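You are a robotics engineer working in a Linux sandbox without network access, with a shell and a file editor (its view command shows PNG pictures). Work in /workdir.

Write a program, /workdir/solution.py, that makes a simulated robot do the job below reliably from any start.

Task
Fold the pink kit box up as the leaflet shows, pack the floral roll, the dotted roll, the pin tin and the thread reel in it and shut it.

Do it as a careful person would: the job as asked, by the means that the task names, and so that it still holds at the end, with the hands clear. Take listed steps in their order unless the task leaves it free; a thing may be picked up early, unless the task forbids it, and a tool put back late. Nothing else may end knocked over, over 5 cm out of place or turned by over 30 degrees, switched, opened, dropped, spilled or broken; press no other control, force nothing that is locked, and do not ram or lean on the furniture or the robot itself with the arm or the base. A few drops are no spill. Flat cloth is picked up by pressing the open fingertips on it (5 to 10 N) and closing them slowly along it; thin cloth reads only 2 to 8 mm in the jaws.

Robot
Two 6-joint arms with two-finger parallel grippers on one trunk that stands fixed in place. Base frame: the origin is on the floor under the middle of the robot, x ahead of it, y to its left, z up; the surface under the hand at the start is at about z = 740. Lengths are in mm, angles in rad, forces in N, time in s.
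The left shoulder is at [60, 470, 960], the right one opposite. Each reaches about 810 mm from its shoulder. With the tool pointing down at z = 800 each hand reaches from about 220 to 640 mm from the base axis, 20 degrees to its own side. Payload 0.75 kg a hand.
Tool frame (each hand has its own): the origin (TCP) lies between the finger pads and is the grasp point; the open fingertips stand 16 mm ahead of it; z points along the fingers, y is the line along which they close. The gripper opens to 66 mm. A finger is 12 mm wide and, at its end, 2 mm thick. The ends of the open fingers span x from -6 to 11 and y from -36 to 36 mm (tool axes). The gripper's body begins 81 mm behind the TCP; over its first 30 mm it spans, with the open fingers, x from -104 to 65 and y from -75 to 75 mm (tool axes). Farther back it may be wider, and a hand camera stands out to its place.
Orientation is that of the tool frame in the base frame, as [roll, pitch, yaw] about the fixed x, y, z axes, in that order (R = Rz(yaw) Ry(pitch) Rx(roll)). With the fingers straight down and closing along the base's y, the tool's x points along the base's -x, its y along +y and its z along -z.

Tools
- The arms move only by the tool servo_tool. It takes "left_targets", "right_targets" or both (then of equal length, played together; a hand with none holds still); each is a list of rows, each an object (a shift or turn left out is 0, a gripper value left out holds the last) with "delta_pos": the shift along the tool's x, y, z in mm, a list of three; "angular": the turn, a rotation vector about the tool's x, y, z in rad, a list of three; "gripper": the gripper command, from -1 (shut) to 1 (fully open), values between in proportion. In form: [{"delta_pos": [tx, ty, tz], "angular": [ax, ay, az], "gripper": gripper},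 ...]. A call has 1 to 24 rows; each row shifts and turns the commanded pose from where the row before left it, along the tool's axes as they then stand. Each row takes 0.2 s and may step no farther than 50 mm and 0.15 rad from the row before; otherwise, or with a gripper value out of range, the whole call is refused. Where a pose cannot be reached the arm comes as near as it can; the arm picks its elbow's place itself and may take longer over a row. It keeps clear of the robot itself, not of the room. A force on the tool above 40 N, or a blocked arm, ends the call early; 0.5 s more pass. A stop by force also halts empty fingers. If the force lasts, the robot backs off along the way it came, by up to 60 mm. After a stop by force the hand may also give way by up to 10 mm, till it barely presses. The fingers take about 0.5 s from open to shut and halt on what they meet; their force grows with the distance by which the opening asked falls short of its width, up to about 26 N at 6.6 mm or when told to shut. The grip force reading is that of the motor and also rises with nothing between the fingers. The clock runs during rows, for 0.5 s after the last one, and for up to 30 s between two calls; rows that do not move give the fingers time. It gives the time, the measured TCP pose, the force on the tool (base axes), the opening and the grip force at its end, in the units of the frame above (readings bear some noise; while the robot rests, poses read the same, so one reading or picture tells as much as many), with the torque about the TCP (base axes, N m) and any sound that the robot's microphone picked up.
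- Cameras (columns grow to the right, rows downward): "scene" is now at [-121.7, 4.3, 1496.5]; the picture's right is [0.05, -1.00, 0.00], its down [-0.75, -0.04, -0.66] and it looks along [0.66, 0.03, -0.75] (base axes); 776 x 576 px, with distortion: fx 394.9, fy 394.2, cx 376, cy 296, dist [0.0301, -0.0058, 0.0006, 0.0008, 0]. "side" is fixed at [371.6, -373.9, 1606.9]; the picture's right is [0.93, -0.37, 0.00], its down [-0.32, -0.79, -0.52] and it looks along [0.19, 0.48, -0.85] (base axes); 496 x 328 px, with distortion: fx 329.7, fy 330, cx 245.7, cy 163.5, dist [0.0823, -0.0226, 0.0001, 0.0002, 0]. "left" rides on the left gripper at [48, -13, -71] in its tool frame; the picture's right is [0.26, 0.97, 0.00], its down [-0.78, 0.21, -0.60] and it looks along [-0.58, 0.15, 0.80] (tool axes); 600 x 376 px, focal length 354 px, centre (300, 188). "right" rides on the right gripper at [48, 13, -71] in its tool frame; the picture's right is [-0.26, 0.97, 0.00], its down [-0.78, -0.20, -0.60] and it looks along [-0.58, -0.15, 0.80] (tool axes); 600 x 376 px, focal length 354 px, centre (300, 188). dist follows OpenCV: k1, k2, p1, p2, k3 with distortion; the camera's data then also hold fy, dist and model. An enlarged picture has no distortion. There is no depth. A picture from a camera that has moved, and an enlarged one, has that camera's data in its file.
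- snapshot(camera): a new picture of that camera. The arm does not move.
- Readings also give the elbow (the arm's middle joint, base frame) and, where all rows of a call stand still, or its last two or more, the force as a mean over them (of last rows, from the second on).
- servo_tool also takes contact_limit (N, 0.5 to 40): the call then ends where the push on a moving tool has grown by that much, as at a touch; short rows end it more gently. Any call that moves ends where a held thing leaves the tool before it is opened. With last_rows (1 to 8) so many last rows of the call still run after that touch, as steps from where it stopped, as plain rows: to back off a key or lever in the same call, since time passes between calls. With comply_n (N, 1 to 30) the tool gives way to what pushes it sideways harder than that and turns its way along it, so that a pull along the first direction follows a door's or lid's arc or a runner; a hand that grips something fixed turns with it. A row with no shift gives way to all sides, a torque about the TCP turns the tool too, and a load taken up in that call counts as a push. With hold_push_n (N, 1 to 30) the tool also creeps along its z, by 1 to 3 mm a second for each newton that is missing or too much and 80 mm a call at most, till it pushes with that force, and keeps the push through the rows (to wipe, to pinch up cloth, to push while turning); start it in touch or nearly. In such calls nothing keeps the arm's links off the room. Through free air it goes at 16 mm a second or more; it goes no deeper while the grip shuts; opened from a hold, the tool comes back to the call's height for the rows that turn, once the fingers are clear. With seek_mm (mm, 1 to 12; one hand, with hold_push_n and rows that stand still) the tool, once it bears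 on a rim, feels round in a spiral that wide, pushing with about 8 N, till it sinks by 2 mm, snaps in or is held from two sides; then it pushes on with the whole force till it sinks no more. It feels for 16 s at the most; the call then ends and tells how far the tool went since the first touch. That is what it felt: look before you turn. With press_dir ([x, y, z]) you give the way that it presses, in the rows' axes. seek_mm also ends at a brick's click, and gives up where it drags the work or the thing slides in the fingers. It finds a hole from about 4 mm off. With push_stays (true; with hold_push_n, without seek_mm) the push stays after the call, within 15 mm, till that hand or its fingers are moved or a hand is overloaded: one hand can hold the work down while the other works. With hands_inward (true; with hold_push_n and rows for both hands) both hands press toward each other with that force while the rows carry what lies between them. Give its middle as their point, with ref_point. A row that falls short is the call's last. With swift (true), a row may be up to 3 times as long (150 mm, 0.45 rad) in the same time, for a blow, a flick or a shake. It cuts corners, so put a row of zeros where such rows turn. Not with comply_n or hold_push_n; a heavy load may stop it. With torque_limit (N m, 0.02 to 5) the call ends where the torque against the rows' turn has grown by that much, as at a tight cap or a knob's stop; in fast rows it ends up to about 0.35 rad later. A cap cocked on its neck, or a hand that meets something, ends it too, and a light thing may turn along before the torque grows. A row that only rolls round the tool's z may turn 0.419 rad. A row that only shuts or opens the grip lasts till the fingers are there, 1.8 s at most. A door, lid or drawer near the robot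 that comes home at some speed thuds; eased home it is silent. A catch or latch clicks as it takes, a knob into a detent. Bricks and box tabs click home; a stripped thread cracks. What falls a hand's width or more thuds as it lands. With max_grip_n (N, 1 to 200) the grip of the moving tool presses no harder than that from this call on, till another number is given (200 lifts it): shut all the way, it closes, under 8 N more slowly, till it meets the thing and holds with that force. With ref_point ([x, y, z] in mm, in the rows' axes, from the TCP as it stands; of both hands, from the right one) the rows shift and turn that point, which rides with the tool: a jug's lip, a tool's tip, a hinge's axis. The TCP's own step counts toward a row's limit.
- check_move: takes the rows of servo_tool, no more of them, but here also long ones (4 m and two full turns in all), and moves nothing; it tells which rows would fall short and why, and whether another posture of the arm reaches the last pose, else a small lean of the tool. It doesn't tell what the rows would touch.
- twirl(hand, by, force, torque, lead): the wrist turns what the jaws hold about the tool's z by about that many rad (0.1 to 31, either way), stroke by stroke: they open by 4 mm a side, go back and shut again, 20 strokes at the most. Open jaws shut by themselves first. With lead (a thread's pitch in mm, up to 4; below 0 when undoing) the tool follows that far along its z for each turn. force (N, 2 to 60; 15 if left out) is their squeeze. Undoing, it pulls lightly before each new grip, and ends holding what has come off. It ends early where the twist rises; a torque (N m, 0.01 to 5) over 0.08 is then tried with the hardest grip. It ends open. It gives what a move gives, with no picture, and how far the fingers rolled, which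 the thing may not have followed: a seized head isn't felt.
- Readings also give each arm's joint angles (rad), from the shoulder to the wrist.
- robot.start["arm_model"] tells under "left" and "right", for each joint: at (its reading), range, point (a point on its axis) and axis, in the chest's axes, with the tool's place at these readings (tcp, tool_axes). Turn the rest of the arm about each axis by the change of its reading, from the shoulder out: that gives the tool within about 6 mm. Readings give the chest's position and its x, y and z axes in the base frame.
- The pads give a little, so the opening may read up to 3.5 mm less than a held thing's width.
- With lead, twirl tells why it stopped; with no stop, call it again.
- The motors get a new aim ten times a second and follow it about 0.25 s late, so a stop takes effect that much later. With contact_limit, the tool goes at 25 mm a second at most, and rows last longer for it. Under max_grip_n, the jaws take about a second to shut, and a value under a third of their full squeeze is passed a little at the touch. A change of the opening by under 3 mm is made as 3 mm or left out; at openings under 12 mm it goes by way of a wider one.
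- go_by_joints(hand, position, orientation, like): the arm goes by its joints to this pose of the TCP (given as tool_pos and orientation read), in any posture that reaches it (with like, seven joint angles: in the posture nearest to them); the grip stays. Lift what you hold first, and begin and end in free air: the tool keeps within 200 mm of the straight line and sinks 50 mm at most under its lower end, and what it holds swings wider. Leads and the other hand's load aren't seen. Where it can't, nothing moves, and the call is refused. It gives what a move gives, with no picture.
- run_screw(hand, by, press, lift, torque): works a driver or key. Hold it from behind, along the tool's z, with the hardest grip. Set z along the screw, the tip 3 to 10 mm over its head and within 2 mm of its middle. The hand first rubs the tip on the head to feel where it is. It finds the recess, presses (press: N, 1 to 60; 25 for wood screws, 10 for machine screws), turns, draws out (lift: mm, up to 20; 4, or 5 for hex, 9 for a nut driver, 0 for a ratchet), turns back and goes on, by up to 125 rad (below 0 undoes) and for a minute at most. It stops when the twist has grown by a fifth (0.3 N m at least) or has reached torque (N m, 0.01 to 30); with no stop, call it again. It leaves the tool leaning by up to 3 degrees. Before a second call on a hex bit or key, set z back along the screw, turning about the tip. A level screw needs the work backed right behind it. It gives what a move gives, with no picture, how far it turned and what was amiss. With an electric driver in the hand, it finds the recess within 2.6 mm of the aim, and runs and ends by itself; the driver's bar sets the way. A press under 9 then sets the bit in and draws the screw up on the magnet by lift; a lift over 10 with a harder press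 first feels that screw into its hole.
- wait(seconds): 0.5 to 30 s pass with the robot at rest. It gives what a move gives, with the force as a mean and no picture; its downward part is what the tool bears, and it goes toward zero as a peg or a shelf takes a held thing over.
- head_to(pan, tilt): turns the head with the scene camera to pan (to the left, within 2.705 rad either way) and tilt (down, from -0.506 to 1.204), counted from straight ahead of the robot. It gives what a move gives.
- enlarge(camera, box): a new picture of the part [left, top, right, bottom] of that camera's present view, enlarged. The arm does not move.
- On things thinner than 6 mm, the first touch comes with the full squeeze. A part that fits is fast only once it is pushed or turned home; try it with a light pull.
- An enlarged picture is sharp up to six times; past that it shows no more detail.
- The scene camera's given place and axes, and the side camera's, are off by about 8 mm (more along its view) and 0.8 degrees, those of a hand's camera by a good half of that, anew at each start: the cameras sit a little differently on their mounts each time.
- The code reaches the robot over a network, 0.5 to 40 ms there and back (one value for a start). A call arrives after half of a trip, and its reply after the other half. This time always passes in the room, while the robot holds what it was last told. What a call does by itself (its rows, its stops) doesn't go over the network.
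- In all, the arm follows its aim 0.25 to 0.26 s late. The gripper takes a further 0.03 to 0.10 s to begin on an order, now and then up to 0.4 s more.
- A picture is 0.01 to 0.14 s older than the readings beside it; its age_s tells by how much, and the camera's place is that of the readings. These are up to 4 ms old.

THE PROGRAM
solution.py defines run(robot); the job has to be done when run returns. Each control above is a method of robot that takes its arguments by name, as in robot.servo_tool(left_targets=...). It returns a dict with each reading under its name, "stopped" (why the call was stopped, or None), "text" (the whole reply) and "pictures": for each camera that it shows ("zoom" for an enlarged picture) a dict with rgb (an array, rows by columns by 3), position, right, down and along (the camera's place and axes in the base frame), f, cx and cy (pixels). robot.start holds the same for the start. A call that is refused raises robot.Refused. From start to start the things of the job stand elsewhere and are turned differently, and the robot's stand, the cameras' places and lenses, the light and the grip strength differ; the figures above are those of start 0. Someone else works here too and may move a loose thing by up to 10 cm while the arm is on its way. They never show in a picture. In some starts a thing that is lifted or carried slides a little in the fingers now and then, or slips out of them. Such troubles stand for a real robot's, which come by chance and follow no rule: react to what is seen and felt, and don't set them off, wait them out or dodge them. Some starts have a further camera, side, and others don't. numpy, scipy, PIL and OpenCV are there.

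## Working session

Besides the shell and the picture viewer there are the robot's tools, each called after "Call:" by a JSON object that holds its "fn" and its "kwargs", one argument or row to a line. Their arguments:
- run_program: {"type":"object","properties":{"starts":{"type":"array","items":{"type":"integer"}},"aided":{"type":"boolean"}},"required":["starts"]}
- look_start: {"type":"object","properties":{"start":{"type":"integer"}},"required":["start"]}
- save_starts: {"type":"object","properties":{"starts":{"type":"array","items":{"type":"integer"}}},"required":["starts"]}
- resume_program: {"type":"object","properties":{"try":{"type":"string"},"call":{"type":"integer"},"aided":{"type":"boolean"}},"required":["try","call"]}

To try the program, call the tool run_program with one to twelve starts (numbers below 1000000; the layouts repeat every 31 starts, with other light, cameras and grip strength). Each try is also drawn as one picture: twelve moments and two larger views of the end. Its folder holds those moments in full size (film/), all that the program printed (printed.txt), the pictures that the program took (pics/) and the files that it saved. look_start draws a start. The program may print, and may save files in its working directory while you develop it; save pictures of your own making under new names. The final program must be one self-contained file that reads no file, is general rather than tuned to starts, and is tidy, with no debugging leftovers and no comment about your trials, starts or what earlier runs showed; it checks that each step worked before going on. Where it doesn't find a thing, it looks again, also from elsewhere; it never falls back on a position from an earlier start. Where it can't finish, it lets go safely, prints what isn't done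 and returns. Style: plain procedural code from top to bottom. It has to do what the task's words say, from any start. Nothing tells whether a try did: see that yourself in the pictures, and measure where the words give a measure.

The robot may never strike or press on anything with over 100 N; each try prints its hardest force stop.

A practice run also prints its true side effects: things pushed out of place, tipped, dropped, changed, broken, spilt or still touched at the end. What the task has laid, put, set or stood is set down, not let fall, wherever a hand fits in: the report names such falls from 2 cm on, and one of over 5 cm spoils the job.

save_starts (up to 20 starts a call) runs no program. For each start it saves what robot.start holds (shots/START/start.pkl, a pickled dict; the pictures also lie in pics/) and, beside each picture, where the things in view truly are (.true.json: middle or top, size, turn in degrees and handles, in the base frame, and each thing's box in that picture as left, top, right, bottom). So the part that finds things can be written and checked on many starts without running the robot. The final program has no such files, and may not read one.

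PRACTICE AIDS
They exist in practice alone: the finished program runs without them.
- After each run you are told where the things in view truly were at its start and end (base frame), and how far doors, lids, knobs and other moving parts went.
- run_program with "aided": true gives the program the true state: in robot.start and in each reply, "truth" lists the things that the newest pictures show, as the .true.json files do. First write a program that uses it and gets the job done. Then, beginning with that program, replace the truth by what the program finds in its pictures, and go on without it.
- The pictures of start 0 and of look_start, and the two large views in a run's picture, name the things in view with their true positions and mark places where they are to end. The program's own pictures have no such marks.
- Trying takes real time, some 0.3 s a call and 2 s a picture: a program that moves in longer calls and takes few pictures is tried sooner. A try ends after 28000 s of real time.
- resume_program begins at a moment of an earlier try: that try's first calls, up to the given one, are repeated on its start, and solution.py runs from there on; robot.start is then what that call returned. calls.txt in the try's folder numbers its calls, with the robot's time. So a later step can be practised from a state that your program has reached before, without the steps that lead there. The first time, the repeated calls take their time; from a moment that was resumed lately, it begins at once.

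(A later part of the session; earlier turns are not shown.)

View /workdir/runs/068_start28/film.png

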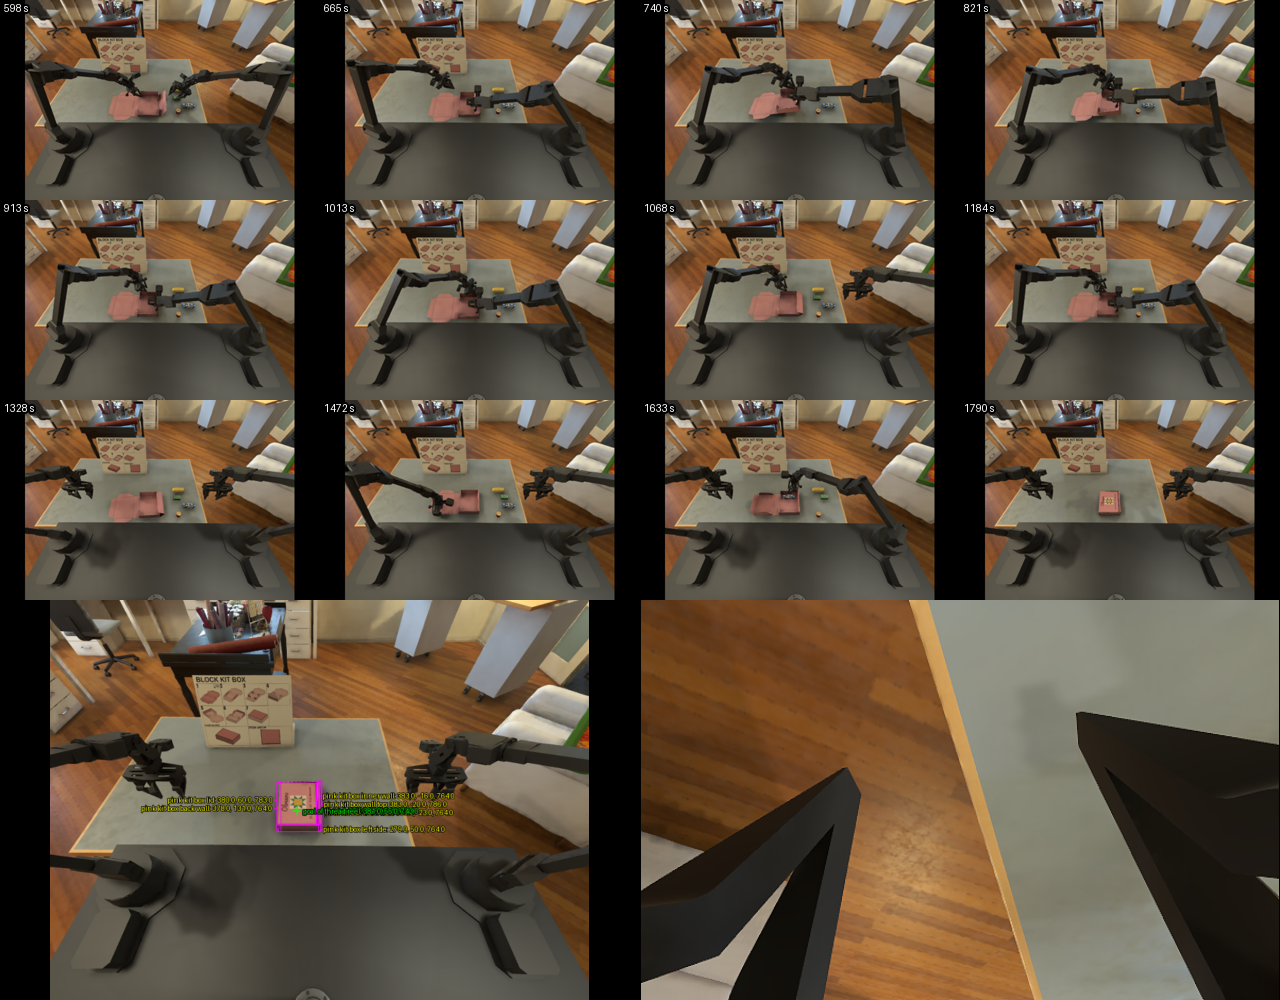

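```bash
cd /workdir/src; wc -l *.py; cat a_core.py
```

```text
   407 a_core.py
   127 b_box.py
  1862 built.py
   329 c_see.py
   255 d_things.py
    77 dry.py
   291 e_fold.py
     5 ed.py
   227 f_two.py
   124 g_lid.py
     9 ld.py
    11 mk.py
    13 o1.py
    11 o2.py
    11 o3.py
    17 o4.py
     6 t1.py
    42 x1.py
    42 x2.py
    64 x3.py
    10 x4.py
    34 y_run.py
    67 z_dbg.py
  4041 total
"""Fold the pink kit box, pack the four things in it and shut it.

Lengths are in mm and forces in N. Joint angles and the box's yaw are in rad, all other angles in degrees.
The box's own axes are u (along its front) and v (from its front to its back)."""
import re
from types import SimpleNamespace

import cv2
import numpy as np
from scipy import ndimage as ndi
from scipy.linalg import block_diag
from scipy.optimize import least_squares
from scipy.spatial.transform import Rotation

rad, deg = np.radians, np.degrees
S = SimpleNamespace()       # what is known of the robot and the room


class Unfinished(Exception):
    """A step of the job could not be done."""


class Stopped(Exception):
    """A motion did not go as planned."""


# ---------------------------------------------------------------- geometry

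UP = np.array([0., 0., 1.])
TABLE = 740.


def rotv(w):
    return cv2.Rodrigues(np.asarray(w, float))[0]


def logv(R):
    return Rotation.from_matrix(R).as_rotvec()


def ry(a):
    c, s = np.cos(a), np.sin(a)
    return np.array([[c, 0, s], [0, 1, 0], [-s, 0, c]])


def rz(a):
    c, s = np.cos(a), np.sin(a)
    return np.array([[c, -s, 0], [s, c, 0], [0, 0, 1]])


def wrap(a):
    return (a + np.pi) % (2 * np.pi) - np.pi


def norm(v):
    return np.linalg.norm(v, axis=-1)


def heading(az):
    return np.array([np.cos(rad(az)), np.sin(rad(az)), 0])


def azimuth(v):
    return deg(np.arctan2(v[1], v[0]))


def down(yaw, tilt=0., toward=0.):
    """Fingers down, closing along the azimuth yaw + 90, then tipped to point toward an azimuth."""
    return rotv(rad(tilt) * heading(toward - 90)) @ rz(rad(yaw)) @ np.diag([-1., 1, -1])


def ramp(a, b, pace):
    return np.linspace(a, b, int(abs(b - a) / pace) + 2)[1:]


def through(points, pace):
    """Fill in a list of parameter rows; pace is the largest change per row for each parameter."""
    points = np.array(points, float)
    rows = [points[0]]
        n = int(np.max(abs(b - a)[:len(pace)] / pace)) + 1
        rows += [a + (b - a) * k / n for k in range(1, n + 1)]
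    return rows


# ---------------------------------------------------------------- the arms

HANDS = ('left', 'right')
SIGN = {'left': 1, 'right': -1}
UPPER, FORE, HAND, CRANK = 305.94, 300.0, 199.8, 0.1974
LIMITS = np.array([[-3.05, 3.05], [-1.81, 1.22], [0.035, 3.10], [-3.05, 3.05], [-1.83, 2.19], [-3.05, 3.05]])
GAIN = np.array([85, 250, 220, 45, 70, 20.])        # joint stiffness, N m / rad
PLATE_X, PLATE_Z = 180., 860.                       # front edge of the plate that carries the arms
TIP = np.array([2.5, 0, 16.])                       # between the fingertips, in the tool frame
NO_FORCE = np.zeros(6)
IMPOSSIBLE = 10.                                    # a cost from here on rules a choice out
HULL = np.array([[15, 76, -74], [-15, 76, -74], [15, -76, -74], [-15, -76, -74], [0, 76, -99], [0, -76, -99], [62, 0, -82],
                 [-105, 21, -115], [-105, -21, -115], [-80, 0, -96], [30, 0, -200], [-30, 0, -200], [0, 30, -200], [0, -30, -200]])
PALM = np.array([[0, 55, -87, 27], [0, -55, -87, 27], [0, 0, -87, 30], [50, 0, -82, 22], [-82, 0, -117, 36], [-40, 0, -115, 30],
                 [0, 0, -120, 48], [0, 0, -165, 45], [0, 0, -205, 45]])

# The calibration vector: per hand six joint offsets and its camera's shift and turn, then those of the scene camera.
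FIRST = {'left': 0, 'right': 12, 'scene': 24}
DOUBT = np.r_[([.03] * 6 + [3.5, 3.5, 8] + [.006] * 3) * 2, 6, 6, 12, [.01] * 3]


def other(h):
    return 'left' if h == 'right' else 'right'


def shoulder(h):
    return np.array([60., 470. * SIGN[h], 960.])


def offset(h):
    return S.cal[FIRST[h]:FIRST[h] + 6]


def links(h, q):
    """Tool position and rotation, elbow and wrist for the joint angles q."""
    F = rz(q[0]) @ ry(q[1] + q[2])
    R = F @ rz(q[3]) @ ry(q[4]) @ rz(q[5])
    elbow = shoulder(h) + UPPER * (rz(q[0]) @ ry(q[1] + CRANK))[:, 2]
    wrist = elbow + FORE * F[:, 2]
    return wrist + HAND * R[:, 2], R, elbow, wrist


def fk(h, q):
    return links(h, q)[:2]


def jacobian(h, q):
    p, R, e, w = links(h, q)
    s, A = shoulder(h), rz(q[0])
    F = A @ ry(q[1] + q[2])
    axes = np.array([UP, A[:, 1], A[:, 1], F[:, 2], (F @ rz(q[3]))[:, 1], R[:, 2]])
    return np.c_[np.cross(axes, p - np.array([s, s, e, w, w, w])), axes].T


def ik(h, p, R, seed=None):
    """Joint angles for a pose: nearest to the seed, or with the wrist unwound."""
    d = p - HAND * R[:, 2] - shoulder(h)
    waist = np.arctan2(d[1], d[0])
    bend = np.arccos(np.clip((d @ d - UPPER ** 2 - FORE ** 2) / (2 * UPPER * FORE), -1, 0.995))
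    lift = np.arctan2(np.hypot(d[0], d[1]), d[2]) - np.arctan2(FORE * np.sin(bend), UPPER + FORE * np.cos(bend))
    M = (rz(waist) @ ry(lift + bend)).T @ R
    w = np.array([np.arctan2(M[1, 2], M[0, 2]), np.arccos(np.clip(M[2, 2], -1, 1)), np.arctan2(M[2, 1], -M[2, 0])])
    if seed is not None:
        both = [seed[3:] + wrap(x - seed[3:]) for x in (w, w * [1, -1, 1] + [np.pi, 0, np.pi])]
        w = min(both, key=lambda x: np.abs(x - seed[3:]).sum())
    return np.r_[waist, lift - CRANK, bend + CRANK, w]


def strain(h, poses):
    """How awkward a run of poses is for an arm; impossible where it is out of reach or meets the plate or the leaflet."""
    q, worst = None, 0.
    front, right, left = S.leaflet
    for p, R in (x[:2] for x in poses):
        q = ik(h, p, R, q)
        reach = norm(p - HAND * R[:, 2] - shoulder(h))
        x, y, z = (p + HULL @ R.T).T
        inside = max(np.minimum(PLATE_X - x, PLATE_Z + 15 - z).max(), np.min([x - front, y - right, left - y], 0).max(), reach - 597)
        beyond = max(np.max(LIMITS[:, 0] + .05 - q), np.max(q - LIMITS[:, 1] + .05), .12 - q[4], inside / 100)
        awkward = abs(q[5]) + max(0, reach - 560) / 20 + 5 * max(0, .3 - q[4], q[1] - LIMITS[1, 1] + .2)
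        worst = max(worst, IMPOSSIBLE + beyond if beyond > 0 else awkward)
    return worst


def balls(h, q, width=0., fingers_only=False):
    """An arm as a set of balls: middle and radius."""
    p, R, e, w = links(h, q)
    hand = [[TIP[0], side * (width / 2 + 1 + .22 * s), TIP[2] - s, 7 + .33 * s] for s in (3, 13, 25, 40, 58) for side in (1, -1)]
    hand = np.array(hand) if fingers_only else np.vstack([hand, PALM])
    arm = [np.r_[a + (b - a) * t, 42] for a, b in ((w, e), (e, shoulder(h))) for t in np.linspace(.15, 1, 7) if not fingers_only]
    return np.vstack([np.c_[p + hand[:, :3] @ R.T, hand[:, 3]]] + arm)


def gap(h, poses):
    """The least room that a run of poses leaves to the other arm."""
    theirs = balls(other(h), S.aim[other(h)] + offset(other(h)), opening(other(h)))
    mine = np.vstack([balls(h, ik(h, *x[:2])) for x in poses])
    return np.min(norm(mine[:, None, :3] - theirs[:, :3]) - mine[:, 3:] - theirs[:, 3])


def joints(h):
    """The six joint readings, made to agree with the finer reading of the tool's position."""
    s = -SIGN[h]
    q = np.array(S.r[h + '_joint angles'])[[0, 1, 3, 4, 5, 6]] * [s, 1, 1, s, 1, s]
    return q + np.linalg.pinv(jacobian(h, q)[:3]) @ (S.r[h + '_tool_pos'] - fk(h, q)[0])


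def pose(h):
    """Where the tool is."""
    return fk(h, joints(h) + offset(h))


def aimed(h):
    """Where the tool was last meant to be."""
    return fk(h, S.aim[h] + offset(h))


def opening(h):
    return S.r[h + '_opening']


def lead(h, q, way, wrench):
    """How far the command must run ahead of soft joints, for friction, sag and a wanted wrench."""
    (p, R, e, w), J, s = links(h, q), jacobian(h, q), shoulder(h)
    pivots, sag = np.array([s, s, e, w, w, w]), np.zeros(6)
    for last, mass, at in ((1, .8, s + (e - s) * .65), (3, .9, (e + w) / 2), (5, .75, p + R @ [-15, 0, -115])):
        sag[:last + 1] += np.sum(J[3:].T * np.cross(at - pivots, [0, 0, -9.81e-3 * mass]), 1)[:last + 1]
    friction = way * ([5, 4, 7.5, 2.5, 1.8, 4.3] + abs(sag) * [0, 1.15, .2, 0, 0, 0])
    return (friction - sag * [0, 2.6, 3.4, 10, 12, 0] + [0, 0, 0, 0, 2, 0] + J.T @ wrench / GAIN) / 1000


# ---------------------------------------------------------------- motion

def call(name, **arguments):
    try:
        reply = getattr(S.robot, name)(**arguments)
    except S.robot.Refused as refusal:
        debug('REFUSED', name, refusal)  #D
        raise Stopped(str(refusal))
    listen(name, reply)  #D
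    if 'left_tool_pos' in reply:
        S.r = reply
    S.clicks += str(reply.get('heard')).count('click')
    return reply


def take_over(hands=HANDS):
    """Plan on from where the arms are, and make that their own commanded pose."""
    for h in hands:
        S.aim[h], S.cmd[h] = joints(h), joints(h)
        S.way[h], S.wrench[h], S.trim[h] = np.zeros(6), NO_FORCE, np.zeros(3)
        S.adrift.discard(h)
    for h in hands:
        q = S.aim[h] + lead(h, S.aim[h], S.way[h], NO_FORCE)
        p, R = fk(h, q)
        try:
            call('go_by_joints', hand=h, position=p.tolist(), orientation=Rotation.from_matrix(R).as_euler('xyz').tolist(),
                 like=list(S.r[h + '_joint angles']))
            S.cmd[h] = q
        except Stopped:
            pass


def step(p, R, wrench=NO_FORCE, width=None):
    """One row of a path: a tool pose, the wrench that the tool is to exert there, and the jaws' opening."""
    return np.asarray(p, float), R, wrench, width


def touch(at, R, force=(0, 0, 0), width=None, tip=TIP):
    """The step that has a point of the tool at a place, exerting a force."""
    return step(at - R @ tip, R, np.r_[force, np.cross(R @ tip, force)], width)


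def command(h, row):
    """The joint angles to command for a step."""
    p, R, wrench, _ = row
    q = ik(h, p, R, S.aim[h] + offset(h)) - offset(h)
    change = q - S.aim[h]
    if wrench.any():
        load = np.clip(jacobian(h, q).T @ wrench / 2000, -1, 1)
        S.way[h] = np.clip(load + change / .002, np.maximum(load, 0) - 1, np.minimum(load, 0) + 1)
    else:
        S.way[h] = np.clip(S.way[h] + change / 4e-4, -1, 1)
    S.aim[h], S.wrench[h] = q, wrench
    q = ik(h, p + S.trim[h], R, q + offset(h)) - offset(h)
    return q + lead(h, q, S.way[h], wrench)


def rows_for(paths, still):
    """The rows of servo_tool for a path of one hand or both, and the step that each row belongs to."""
    rows, steps = {h: [] for h in paths}, []
    for i in range(max(map(len, paths.values())) + still):
        wanted = {h: path[min(i, len(path) - 1)] for h, path in paths.items()}
        moves, parts = {}, 1
        for h in paths:
            before, S.cmd[h] = S.cmd[h], command(h, wanted[h])
            (p0, R0), (p1, R1) = fk(h, before), fk(h, S.cmd[h])
            d, w = moves[h] = R0.T @ (p1 - p0), logv(R0.T @ R1)
            parts = max(parts, int(max(norm(d) / 49, norm(w) / .147, abs(S.cmd[h] - before).max() / .22)) + 1)
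        steps += [i] * parts
        for h, (d, w) in moves.items():
            for k in range(parts):
                rows[h].append({'delta_pos': (rotv(-w * k / parts) @ d / parts).tolist(), 'angular': (w / parts).tolist()})
            if wanted[h][3] is not None:
                rows[h][-parts]['gripper'] = float(np.clip(wanted[h][3] / 33 - 1, -1, 1))
    return rows, steps


def play(paths, still=0, resumes=4, **options):
    """Run a path for one hand or both. Card that comes away from between the fingers is no reason to stop."""
    audit(paths)  #D
    loaded = any(S.wrench[h].any() for h in paths) or S.adrift & set(paths)
    rows, steps = rows_for(paths, still)
    for i in range(0, len(steps), 24):
        reply = call('servo_tool', **{h + '_targets': rows[h][i:i + 24] for h in rows}, **options)
        why = reply['stopped']
        if 'out of reach' in reply['text']:
            S.adrift |= set(rows)
            why = why or ('the arm fell short' if i + 24 < len(steps) - still else None)
        if not why:
            continue
        debug('STOP', why)  #D
        rest, trims = {h: [step(*aimed(h), S.wrench[h])] for h in HANDS}, dict(S.trim)
        take_over()
        row = re.search(r'row (\d+)', why)
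        if 'held thing' not in why or S.carrying or not row or not resumes:
            raise Stopped(why)
        done = steps[min(i + int(row[1]), len(steps) - 1)]
        rest.update({h: path[min(done, len(path) - 1):] for h, path in paths.items()})
        S.trim = trims
        return play(rest, still, resumes - 1, **options)
    for h in rows:
        (p, R), (p1, R1) = pose(h), aimed(h)
        if norm(p1 - p) > (12 if h in S.adrift and not loaded and not S.wrench[h].any() else 40) or norm(logv(R.T @ R1)) > .25:
            debug('ASTRAY', h, p, p1)  #D
            take_over()
            raise Stopped('the arm did not follow')


def line(a, b, pace=35., wrench=NO_FORCE):
    w = logv(a[1].T @ b[1])
    n = int(max(norm(b[0] - a[0]) / pace, norm(w) / .12)) + 1
    return [step(a[0] + (b[0] - a[0]) * t, a[1] @ rotv(w * t), wrench) for t in np.arange(1, n + 1) / n]


def go(h, goal, pace=35., still=0):
    play({h: line(aimed(h), goal, pace)}, still)


def jaws(h, width, still=2, **options):
    play({h: [step(*aimed(h), S.wrench[h], width)]}, still, **options)


def route(h, goal, height, width):
    """A path up to a free height, across with the wrist unwinding, and down to the goal."""
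    here, (p, R) = aimed(h), goal[:2]
    a, b = np.r_[here[0][:2], max(TABLE + height, here[0][2])], np.r_[p[:2], max(TABLE + height, p[2])]
    qa, qb = ik(h, a, here[1], S.aim[h] + offset(h)), ik(h, b, R)
    n = int(max(norm(b - a) / 42, norm((qb - qa)[3:]) / .135)) + 1
    across = [step(a + (b - a) * t, fk(h, qa + (qb - qa) * t)[1], width=width) for t in np.arange(1, n + 1) / n]
    return line(here, (a, here[1])) + across + line((b, R), (p, R), 30)


def travel(h, goal, height=110., width=None, still=0):
    take_over(S.adrift & {h})
    S.trim[h] = np.zeros(3)
    play({h: route(h, goal, height, width)}, still)


def trim(h):
    """Take up what the tool lacks of its aim in free air."""
    S.trim[h] = S.trim[h] + np.clip(aimed(h)[0] - pose(h)[0], -6, 6)


def raised(goal, rise):
    return goal[0] + rise * UP, goal[1]


def lift_off(h, rise=80, width=None):
    """Take the load off, open the jaws if told, and rise."""
    p, R = aimed(h)
    unload = [step(p, R, S.wrench[h] * k) for k in (.6, .3, 0)] + [step(p, R, width=width)] * (3 if width else 0)
    play({h: unload + line((p, R), (p + rise * UP, R), 20)})


def back_off():
    """After a stop: each hand that is down at the work lets go and draws back."""
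    S.carrying = False
    for h in HANDS:
        for _ in range(3):
            try:
                p, R = aimed(h)
                if p[2] < TABLE + 100:
                    play({h: [step(p, R, width=min(66, opening(h) + 18))]}, 2, max_grip_n=200)
                    go(h, (p - 25 * R[:, 2], R), 10)
                    go(h, (np.r_[(p - 25 * R[:, 2])[:2], TABLE + 125], R), 15)
                break
            except Stopped:
                pass


def attempt(action, *arguments):
    """Make a move, and back off if it is stopped. Tells whether it ran through."""
    try:
        action(*arguments)
        return True
    except Stopped:
        debug('FAILED', action.__name__, sys.exc_info()[1])  #D
        back_off()
        return False


def park(*hands, height=110.):
    """Put hands aside, out of each other's way and out of the scene camera's view."""
    take_over(S.adrift & set(hands or HANDS))
    goals = {h: (np.array([310., 440. if h == 'left' else -330., 930.]), down(0)) for h in hands or HANDS}
    paths = {h: route(h, goal, height, 66) for h, goal in goals.items() if norm(aimed(h)[0] - goal[0]) > 15}
    for h in paths:
        S.trim[h] = np.zeros(3)
    if paths:
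        play(paths)
```

```bash
cd /workdir/src; cat b_box.py
```

```text
# ---------------------------------------------------------------- the box

CARD = 3.
SIDES = ('left side', 'right side')


def mirrored(half):
    return half + [(-u, v) for u, v in half[::-1]]


def box_panels():
    """Each panel's parent, a point of its crease, its outward direction and its outline, all on the flat blank."""
    panels = {
        'base': (None, (0, 0), (0, 0), mirrored([(101.5, -76.5), (101.5, 76.5)])),
        'front wall': ('base', (0, -76.5), (0, -1), mirrored([(103, -76.5), (103, -121.5)])),
        'wall top': ('front wall', (0, -121.5), (0, -1), mirrored([(99.5, -121.5), (99.3, -128.4)])),
        'inner wall': ('wall top', (0, -128.4), (0, -1),
                       mirrored([(99.3, -128.4), (97, -172.3), (75, -172.3), (73, -175), (40, -175), (38, -172.3)])),
        'back wall': ('base', (0, 76.5), (0, 1), mirrored([(102.3, 76.5), (102.3, 121.4)])),
        'lid': ('back wall', (0, 121.4), (0, 1), mirrored([(98.7, 121.4), (98.7, 264.7)])),
        'lid flap': ('lid', (0, 264.7), (0, 1), mirrored([(92.4, 264.7), (81, 301.5)]))}
    halves = {
        'side': ('base', (101.5, 0), (1, 0), [(101.5, -74.6), (147.2, -74.6), (147.2, 74.6), (101.5, 74.6)]),
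        'front ear': ('side', (125, -73.2), (0, -1), [(105.7, -73.2), (105.7, -132.5), (135.7, -132.5), (145.6, -112.5), (145.6, -73.2)]),
        'back ear': ('side', (125, 73.2), (0, 1), [(105.7, 73.2), (105.7, 126), (135.7, 126), (145.6, 106.5), (145.6, 73.2)]),
        'lid wing': ('lid', (97.3, 207), (1, 0), [(97.3, 130), (105, 131), (120, 144.5), (135, 169), (135, 245), (97.3, 259)])}
    for half, s in (('left ', -1), ('right ', 1)):
        for name, (parent, pivot, out, outline) in halves.items():
            flipped = [(s * u, v) for u, v in [pivot, out] + outline]
            panels[half + name] = (half + parent if parent == 'side' else parent, flipped[0], flipped[1], flipped[2:])
    return panels


PANELS = box_panels()
NAMES = list(PANELS)


def lineage(name):
    """A panel and those that it hangs on."""
    return [name] + lineage(PANELS[name][0]) if name else []


CARRIES = np.array([[name in lineage(child) for child in NAMES] for name in NAMES])


def placed(name, angles=None, box=None):
    """Rotation and shift that take a panel from the flat blank (z = 0 in the card's middle) to where it is."""
    parent, pivot, out, _ = PANELS[name]
    if parent is None:
        box = S.box if box is None else box
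        return rz(box[2]), np.array([box[0], box[1], TABLE + CARD / 2])
    R, t = placed(parent, angles, box)
    turn, pivot = rotv(rad((angles or {}).get(name, S.ang[name])) * np.array([out[1], -out[0], 0.])), np.r_[pivot, 0.]
    return R @ turn, t + R @ (pivot - turn @ pivot)


def outlines(angles=None, box=None):
    """The corners of each panel, where they are."""
    frames = [placed(name, angles, box) for name in NAMES]
    return [t + np.array(PANELS[name][3]) @ R[:, :2].T for name, (R, t) in zip(NAMES, frames)]


def along(u, v, z=0.):
    """A direction given in the box's axes."""
    return rz(S.box[2]) @ [u, v, z]


def spot(u, v, z=0.):
    """A point given in the box's axes, z above the table."""
    return np.r_[S.box[:2], TABLE] + along(u, v, z)


def blank_map():
    """Which panel lies where on the flat blank, counted from 1, at four cells to the mm."""
    cells = np.zeros((2000, 1280), 'uint8')
    slots = [[(s * 38, -67.5), (s * 75, -67.5), (s * 75, -72), (s * 38, -72)] for s in (1, -1)]
    for k, outline in list(enumerate((x[3] for x in PANELS.values()), 1)) + [(0, slot) for slot in slots]:
        cv2.fillPoly(cells, [np.round((np.array(outline) + [160, 185]) * 4).astype('i4')], k)
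    return cells


BLANK = blank_map()


def panel_at(points):
    cell = np.clip((points + [160, 185]) * 4 + .5, 0, [1279, 1999]).astype(int)
    return BLANK[cell[..., 1], cell[..., 0]]


def rim_points():
    """Points round both faces of all panels: their panel, place and outward direction, and whether the card is cut there."""
    rows = []
    for k, (_, _, _, outline) in enumerate(PANELS.values()):
        outline = np.array(outline, float)
        turning = np.sign(cv2.contourArea(outline.astype('f4'), True))
        for a, b in zip(outline, np.roll(outline, -1, 0)):
            length = norm(b - a)
            u, v = (b - a) / length
            for s in np.linspace(2.5, length - 2.5, int(length / 4.5)):
                rows += [[k, a[0] + s * u, a[1] + s * v, z, turning * v, -turning * u, 0] for z in (CARD / 2, -CARD / 2)]
    rows = np.array(rows)
    return SimpleNamespace(panel=rows[:, 0].astype(int), place=rows[:, 1:4], out=rows[:, 4:],
                           cut=panel_at(rows[:, 1:3] + 1.5 * rows[:, 4:6]) == 0)


RIM = rim_points()


def rim_now(frames):
    """Where the rim points are, their outward directions, and the normals of their faces."""
    R, t = np.array([x[0] for x in frames])[RIM.panel], np.array([x[1] for x in frames])[RIM.panel]
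    return t + np.einsum('nij,nj->ni', R, RIM.place), np.einsum('nij,nj->ni', R, RIM.out), R[:, :, 2] * np.sign(RIM.place[:, 2:])


def cast(eye, rays, frames):
    """For each ray, the panel that it meets first (-1 for none), and whether that is pink there and not a cut edge."""
    depth, panel, pink = np.full(len(rays), np.inf), np.full(len(rays), -1), np.zeros(len(rays), bool)
    for k, (R, t) in enumerate(frames):
        e, d = (eye - t) @ R, rays @ R
        s = (np.copysign(CARD / 2, e[2]) * np.array([[1], [0], [-1]]) - e[2]) / (d[:, 2] + 1e-9)
        cells = panel_at(e[:2] + s[..., None] * d[:, :2])
        first = np.where((cells == k + 1) & (s > 0), s, np.inf).min(0)
        nearer = first < depth
        depth[nearer], panel[nearer], pink[nearer] = first[nearer], k, cells[0, nearer] > 0
    return panel, pink
```

```bash
cd /workdir/src; cat c_see.py
```

```text
# ---------------------------------------------------------------- pictures

def axes_of(picture):
    u, _, v = np.linalg.svd(np.stack([picture['right'], picture['down'], picture['along']], 1))
    return u @ v


def view_of(picture, camera):
    """A picture with its colours measured against the table's grey, and the arms as they stood."""
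    rgb = cv2.GaussianBlur(picture['rgb'].astype('f4'), (0, 0), .8) + 4
    red, blue = np.log(rgb[..., 0] / rgb[..., 1]), np.log(rgb[..., 2] / rgb[..., 1])
    grey = (abs(red - .02) < .15) & (abs(blue + .15) < .2) & (rgb[..., 1] > 65)
    tint = (np.median(red[grey]), np.median(blue[grey])) if grey.mean() > .03 else (.01, -.15)
    red, blue = red - tint[0], blue - tint[1]
    return SimpleNamespace(
        camera=camera, q=joints(camera) if camera in HANDS else None, p=np.array(picture['position'], float), R=axes_of(picture),
        focal=np.array([picture['f'], picture.get('fy') or picture['f']]), centre=np.array([picture['cx'], picture['cy']]),
        size=np.array(red.shape[::-1]), red=red, blue=blue, light=rgb.max(2), flush=rgb[..., 0] - np.exp(tint[0]) * rgb[..., 1],
        pink=np.clip((red - .12) / .16, 0, 1).astype('f4') * (red < .85) * (blue > -.24),
        arms=np.vstack([balls(h, joints(h) + offset(h), opening(h), h == camera) for h in HANDS]))


def eye(view, cal=None):
    """Where a picture was really taken from."""
    x = (S.cal if cal is None else cal)[FIRST[view.camera]:]
    if view.camera == 'scene':
        return view.p + view.R @ x[:3], view.R @ rotv(x[3:6])
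    (p, R), (seat, axes) = fk(view.camera, view.q + x[:6]), S.seat[view.camera]
    return p + R @ (seat + axes @ x[6:9]), R @ axes @ rotv(x[9:12])


def project(view, points, at=None):
    p, R = at or eye(view)
    seen = (points - p) @ R
    return seen[..., :2] / np.maximum(seen[..., 2:], 1) * view.focal + view.centre


def rays_of(view, pixels, at=None):
    return np.c_[(pixels - view.centre) / view.focal, np.ones(len(pixels))] @ (at or eye(view))[1].T


def sample(image, pixels):
    return ndi.map_coordinates(image, [pixels[..., 1], pixels[..., 0]], order=1, mode='nearest')


def in_frame(view, pixels):
    return ((pixels > 5) & (pixels < view.size - 6)).all(-1)


def hidden(p, points, arms):
    """Which points the arms or their plate hide from an eye at p."""
    length = norm(points - p)
    ahead = (points - p) / length[:, None] @ (arms[:, :3] - p).T
    covered = (ahead > 0) & (ahead < length[:, None]) & (norm(arms[:, :3] - p) ** 2 - ahead ** 2 < (arms[:, 3] + 2) ** 2)
    share = (p[2] - PLATE_Z) / (p[2] - points[:, 2])
    return covered.any(1) | (share > 0) & (p[0] + share * (points[:, 0] - p[0]) < PLATE_X + 8)


def hand_view(h):
    return view_of(call('snapshot', camera=h)['pictures'][h], h)


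def scene_view(points, margin=25):
    """An enlarged picture of the scene camera that takes in the points."""
    pixels, spare = project(S.scene, points), margin * S.scene.focal[0] / 850
    low, high = np.maximum(pixels.min(0) - spare, 0), np.minimum(pixels.max(0) + spare, S.scene.size - 1)
    return view_of(call('enlarge', camera='scene', box=[int(x) for x in (*low, *high)])['pictures']['zoom'], 'scene')


GRID = np.stack(np.meshgrid(np.arange(0, 1000, 3.), np.arange(-750, 950, 3.), [TABLE], indexing='ij'), -1)[:, :, 0]


def overview():
    return scene_view(np.array([[x, y, TABLE] for x in (220, 880) for y in (-570, 740)]), 0)


def from_above(view, *images):
    """Where on the table's grid a picture shows something, and images of it laid on that grid."""
    pixels = project(view, GRID)
    shown = in_frame(view, pixels)
    shown[shown] = ~hidden(eye(view)[0], GRID[shown], view.arms)
    return [shown] + [sample(image, pixels) for image in images]


def largest(mask):
    labels, count = ndi.label(mask)
    return labels == 1 + np.argmax(np.bincount(labels.ravel())[1:]) if count else mask


def find_room(view):
    """The table's near and right edges, and the foot of the leaflet."""
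    shown, red, blue, pink = from_above(view, view.red, view.blue, view.pink)
    x, y = GRID[..., 0], GRID[..., 1]
    grey = shown & (abs(red) < .12) & (abs(blue) < .12)
    table = ndi.binary_fill_holes(largest(ndi.binary_opening(grey | shown & (pink > .5) & (x < 680), iterations=2)))
    if table.sum() < 30000:
        raise Unfinished('the table could not be seen')
    S.near = np.median(np.where(table, x, 1e4).min(0)[abs(y[0] - 100) < 300])
    S.right = np.percentile(np.where(table, y, 1e4).min(1)[abs(x[:, 0] - 480) < 130], 25)
    warm = ndi.binary_opening(shown & (red - blue > .15) & (x < 895) & (abs(y - S.right - 590) < 550), iterations=2)
    paper = ndi.binary_propagation(warm & (x > 885), mask=warm)
    if paper.sum() > 300:
        foot = paper & (x < x[paper].min() + 80)
        S.leaflet = x[paper].min() - 5, y[foot].min() - 15, y[foot].max() + 15


# ---------------------------------------------------------------- measuring the box

def locate_box(view, yaws):
    """Search the whole table for the box's outline, as it is folded now."""
    shown, pink = from_above(view, view.pink)
    evidence = np.pad(np.where(shown, 2 * pink - 1, 0).astype('f4'), 110)
    p, best = eye(view)[0], (-np.inf, None)
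    for yaw in yaws:
        shape = np.zeros((221, 221), 'f4')
        for corners in outlines(box=np.r_[S.box[:2], yaw]):
            flat = p[:2] + (corners[:, :2] - p[:2]) * (p[2] - TABLE) / (p[2] - corners[:, 2:])
            cv2.fillPoly(shape, [np.round((flat - S.box[:2]) / 3 + 110)[:, ::-1].astype('i4')], 1)
        match = cv2.matchTemplate(evidence, 2 * shape - .5 * ndi.grey_dilation(shape, 9), cv2.TM_CCORR)
        best = max(best, (match.max(), (*GRID.reshape(-1, 3)[match.argmax(), :2], yaw)))
    S.box = np.array(best[1])


def match_rim(view, at, frames, reach, usable):
    """Rim points at which pink should end in a picture; for those where it does within reach, the pixel and its normal."""
    points, out, face = rim_now(frames)
    pixels = project(view, points, at)
    tangent = project(view, points + np.cross(face, out), at) - pixels
    normal = tangent[:, ::-1] * [1, -1] / (norm(tangent)[:, None] + 1e-9)
    normal *= np.sign(np.sum(normal * (project(view, points + out, at) - pixels), 1))[:, None]
    due = np.flatnonzero(usable & in_frame(view, pixels) & (np.sum((at[0] - points) * face, 1) > .1 * norm(at[0] - points)))
    due = due[~hidden(at[0], points[due], view.arms)]
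    apart = max(1.5, round(reach / 6))
    panel, inner = cast(at[0], rays_of(view, pixels[due] - apart * normal[due], at), frames)
    outer = cast(at[0], rays_of(view, pixels[due] + (apart + .5) * normal[due], at), frames)[1]
    due = due[(panel == RIM.panel[due]) & inner & ~outer]
    steps = np.arange(-reach - 1, reach + 1.1, .5)
    across = lambda shift: pixels[due, None] + normal[due, None] * (steps + shift)[:, None]
    flush = cv2.GaussianBlur(view.flush, (0, 0), apart / 2) if apart > 2 else view.flush
    before = sample(flush, across(-apart))
    drop = before - sample(flush, across(apart))
    edge = (drop > np.maximum(5, .4 * before)) & (sample(view.pink, across(-apart - 1)) > .5) & in_frame(view, across(0))
    edge = edge[:, 1:-1] & (drop[:, 1:-1] >= np.maximum(drop[:, :-2], drop[:, 2:]))
    shift = steps[1:-1][np.argmin(np.where(edge, abs(steps[1:-1]), np.inf), 1)]
    found = edge.any(1)
    return len(due), due[found], (pixels[due] + normal[due] * shift[:, None])[found], normal[due[found]]


def rim_misfit(view, at, frames, index, pixels, normal):
    """How far rim points lie off their edges in a picture, and how that changes with the camera, the box and its creases."""
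    points = rim_now(frames)[0][index]
    arm = points - at[0]
    seen = arm @ at[1]
    pull = normal * view.focal / seen[:, 2:]
    pull = np.c_[pull, -np.sum(pull * seen[:, :2], 1) / seen[:, 2]] @ at[1].T
    creases = []
    for (R, t), (_, pivot, out, _), carried in zip(frames, PANELS.values(), CARRIES):
        swing = np.cross(R @ [out[1], -out[0], 0], points - t - R[:, :2] @ pivot)
        creases.append(rad(1) * carried[RIM.panel[index]] * np.sum(pull * swing, 1))
    by_box = np.c_[pull[:, :2], np.cross(points - frames[0][1], pull)[:, 2], np.transpose(creases)]
    return np.sum((project(view, points, at) - pixels) * normal, 1), np.c_[-pull, np.cross(pull, arm)], by_box


def camera_slopes(view):
    """How a camera's place and turn change with the calibration."""
    p, R = eye(view)
    nudged = [eye(view, S.cal + nudge) for nudge in np.diag(DOUBT / 1000)]
    return np.array([np.r_[p1 - p, logv(R1 @ R.T)] for p1, R1 in nudged]).T / (DOUBT / 1000)


def adopt(x):
    S.cal, S.box, S.ang = x[:30].copy(), x[30:33].copy(), dict(zip(NAMES, x[33:]))


def fit_box(views, reaches, unsure=()):
    """Fit the calibration, the box's place and its creases to the edges in some pictures.

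    Gives for each picture the share of due edges that agree, and what is then known of the calibration."""
    start = np.r_[S.cal, S.box, [S.ang[name] for name in NAMES], np.zeros(6 * len(views))]
    slack = [6 if name in S.bent else .2 for name in NAMES]
    wobble = [([.3] * 3 + [.0004] * 3 if view.camera == 'scene' else [.5] * 3 + [.0015] * 3) for view in views]
    prior = block_diag(S.knowledge, np.diag(np.r_[30, 30, .2, slack, np.ravel(wobble)] ** -2.))
    usable = ~CARRIES[[NAMES.index(name) for name in unsure]].any(0)[RIM.panel]
    x, own = start.copy(), [slice(33 + len(NAMES) + 6 * k, 39 + len(NAMES) + 6 * k) for k in range(len(views))]
    for reach in reaches:
        slopes, matches = [camera_slopes(view) for view in views], {}
        for _ in range(4):
            frames, weights, pull, shares = [placed(name) for name in NAMES], prior.copy(), prior @ (x - start), []
            for k, view in enumerate(views):
                p, R = eye(view)
                at = p + x[own[k]][:3], rotv(x[own[k]][3:]) @ R
                if k not in matches:
                    matches[k] = match_rim(view, at, frames, reach, usable)
                due, index, pixels, normal = matches[k]
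                misfit, by_camera, by_box = rim_misfit(view, at, frames, index, pixels, normal)
                J = np.zeros((len(index), len(x)))
                J[:, :30], J[:, 30:own[0].start], J[:, own[k]] = by_camera @ slopes[k], by_box, by_camera
                scale = max(1, reach / 4)
                weight = np.where(RIM.cut[index], .3, .08) / (scale ** 2 + misfit ** 2)
                weights += J.T @ (J * weight[:, None])
                pull += J.T @ (weight * misfit)
                shares.append(np.sum(abs(misfit) < 1.8) / max(due, 25))
            x -= np.linalg.solve(weights, pull)
            adopt(x)
    return shares, np.linalg.inv(np.linalg.inv(weights)[:30, :30])


def search_crease(views, name, low, high):
    """The angle of a crease, out of a range, at which the box looks most like the pictures."""
    angles = np.arange(low, high + 1, 2.)
    moving = CARRIES[NAMES.index(name)][RIM.panel]
    swept = np.vstack([rim_now([placed(x, {name: a}) for x in NAMES])[0][moving] for a in angles[::4]])
    chance = np.random.default_rng(0)
    points = chance.choice(swept, 3000) + chance.normal(0, 3, (3000, 3))
    score = np.zeros(len(angles))
    for view in views:
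        p, pixels = eye(view)[0], project(view, points)
        pixels = pixels[in_frame(view, pixels) & ~hidden(p, points, view.arms)]
        evidence, rays = 2 * sample(view.pink, pixels) - 1, rays_of(view, pixels)
        score += [evidence @ cast(p, rays, [placed(x, {name: a}) for x in NAMES])[1] for a in angles]
    return angles[np.argmax(score - .05 * abs(angles - S.ang[name]))]


def read_box(views, moved, reaches):
    """Update what is known of the box from pictures, of which the first must agree well; others may be left out."""
    before = np.r_[S.cal, S.box, [S.ang[name] for name in NAMES]]
    if moved:
        fit_box(views[:1], (20, 10, 4), moved)
        S.cal = before[:30].copy()
        for name in list(moved) * min(2, len(moved)):
            S.ang[name] = search_crease(views, name, *moved[name])
    shares, knowledge = fit_box(views, reaches)
    debug('   shares', np.round(shares, 2) * 100)  #D
    if min(shares) > .45:
        S.knowledge = knowledge
        return True
    adopt(before)
    worst = int(np.argmin(shares))
    return worst > 0 and read_box(views[:worst] + views[worst + 1:], moved, reaches)


def look(moved=None, hands=(), reaches=(12, 6, 3)):
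    """Measure the box anew. moved gives the creases that may have changed much, each with its range."""
    moved = moved or {}
    S.bent |= set(moved)
    for failures in range(3):
        corners = [x for name in moved for a in moved[name] for x in outlines({name: a})] + outlines()
        views = [scene_view(np.vstack(corners))] + [hand_view(h) for h in hands]
        record(views, moved, reaches)  #D
        if read_box(views, moved, reaches):
            compare(moved)  #D
            return views
        debug('LOOK FAILED', failures)  #D
        if failures:
            back_off()
            park()
        locate_box(overview(), S.box[2] + rad(np.arange(-48, 49, 4)))
        moved = {**{name: (max(0, S.ang[name] - 40), S.ang[name] + 40) for name in NAMES if name in S.bent and failures}, **moved}
    raise Unfinished('the box could not be made out')


# ---------------------------------------------------------------- calibration

def fit_fingers(h, views):
    """Tie a hand's camera to its fingertips, whose outline is what stays dark in all its pictures."""
    light = np.max([view.light for view in views], 0)
    level = (np.median(light[:200, 150:450]) + np.median(light[300:, np.r_[:60, -60:0]])) / 2
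    dark = ndi.binary_fill_holes(largest(np.pad(light < level, ((0, 1), (1, 1)), constant_values=True)))[:-1, 1:-1]
    distance = ndi.distance_transform_edt(~dark) - ndi.distance_transform_edt(dark) + np.where(dark, .5, -.5)
    back, across = np.linspace(2, 20, 6)[:, None], np.linspace(.15, .85, 5)[:, None]
    finger = np.vstack([[7.3, 35.55, 16] + back * [.25, .29, -1], [-2.35, 33, 16] + across * [9.65, 0, 0],
                        [-2.35, 33, 16] + back * [-.26, .05, -1]])
    outline, (seat, axes), i = np.vstack([finger, finger * [1, -1, 1]]), S.seat[h], FIRST[h] + 6
    root = np.linalg.cholesky(S.knowledge).T
    def misfit(y):
        x = S.cal + y * DOUBT
        pixels = project(views[0], outline, (seat + axes @ x[i:i + 3], axes @ rotv(x[i + 3:i + 6])))
        return np.r_[sample(distance, pixels) / 1.5, root @ (y * DOUBT)]
    best = least_squares(misfit, np.zeros(30), loss='soft_l1', f_scale=2)
    debug('   fingers', h, np.abs(best.fun[:len(outline)]).mean())  #D
    if np.abs(best.fun[:len(outline)]).mean() < 1:
        J = best.jac[:len(outline)] / DOUBT
        S.cal, S.knowledge = S.cal + best.x * DOUBT, S.knowledge + J.T @ J


def viewpoints(h, target, count):
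    """Poses from which a hand's camera has a good look at a point: turned as differently as can be, in the order of their roll."""
    (seat, axes), chance, found = S.seat[h], np.random.default_rng(count), []
    for _ in range(2500):
        R, distance = down(chance.uniform(-180, 180), chance.uniform(0, 45), chance.uniform(0, 360)), chance.uniform(190, 480)
        sight = R @ (axes[:, 2] - .17 * axes[:, 1])
        p = target + np.r_[chance.uniform(-40, 40, 2), 0] - sight * distance - R @ seat
        if p[2] > TABLE + 105 and sight[2] < -.45 and strain(h, [(p, R)]) < 2.3:
            found.append((distance - 250 * sight[2] ** 2, p, R, ik(h, p, R)[3:]))
    found, chosen = [x for x in sorted(found, key=lambda x: x[0])[:70] if gap(h, [x[1:3]]) > 60], []
    while found and len(chosen) < count:
        chosen.append(max(found, key=lambda x: min([norm((x[3] - y[3]) * [1.5, 1.5, 1]) for y in chosen] or [0])))
    return [x[1:3] for x in sorted(chosen, key=lambda x: x[3][2])]


def calibrate(h, count, first=False):
    """Look at the box from several sides, to learn how an arm and the cameras really stand."""
    views, target = [], spot(0, 50)
    if first:
        target = min((spot(0, v) for v in (-60, 50, 170)), key=lambda at: abs(norm(at - shoulder(h)) - 480))
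    for goal in viewpoints(h, target, count):
        if attempt(travel, h, goal, 110, 66, 2):
            views += look(hands=[h], reaches=(64, 32, 16, 8, 3) if first and len(views) < 3 else (20, 8, 3))[1:]
    if first and len(views) > 2:
        fit_fingers(h, views)
    park(h)


def survey():
    """Find the table, the leaflet and the flat blank, and calibrate on the blank."""
    call('head_to', pan=0., tilt=.95)
    play({h: route(h, (np.array([290., 520. * SIGN[h], 960.]), down(0)), 180, 66) for h in HANDS})
    S.scene = view_of(call('snapshot', camera='scene')['pictures']['scene'], 'scene')
    view = overview()
    keep('overview', view)  #D
    find_room(view)
    locate_box(view, rad(np.arange(-180, 180, 4)))
    look(reaches=(24, 12, 6, 3))
    calibrate('left', 6, True)
    calibrate('right', 4, True)
    find_room(view)
    debug('room', S.near, S.right, S.leaflet)  #D
```

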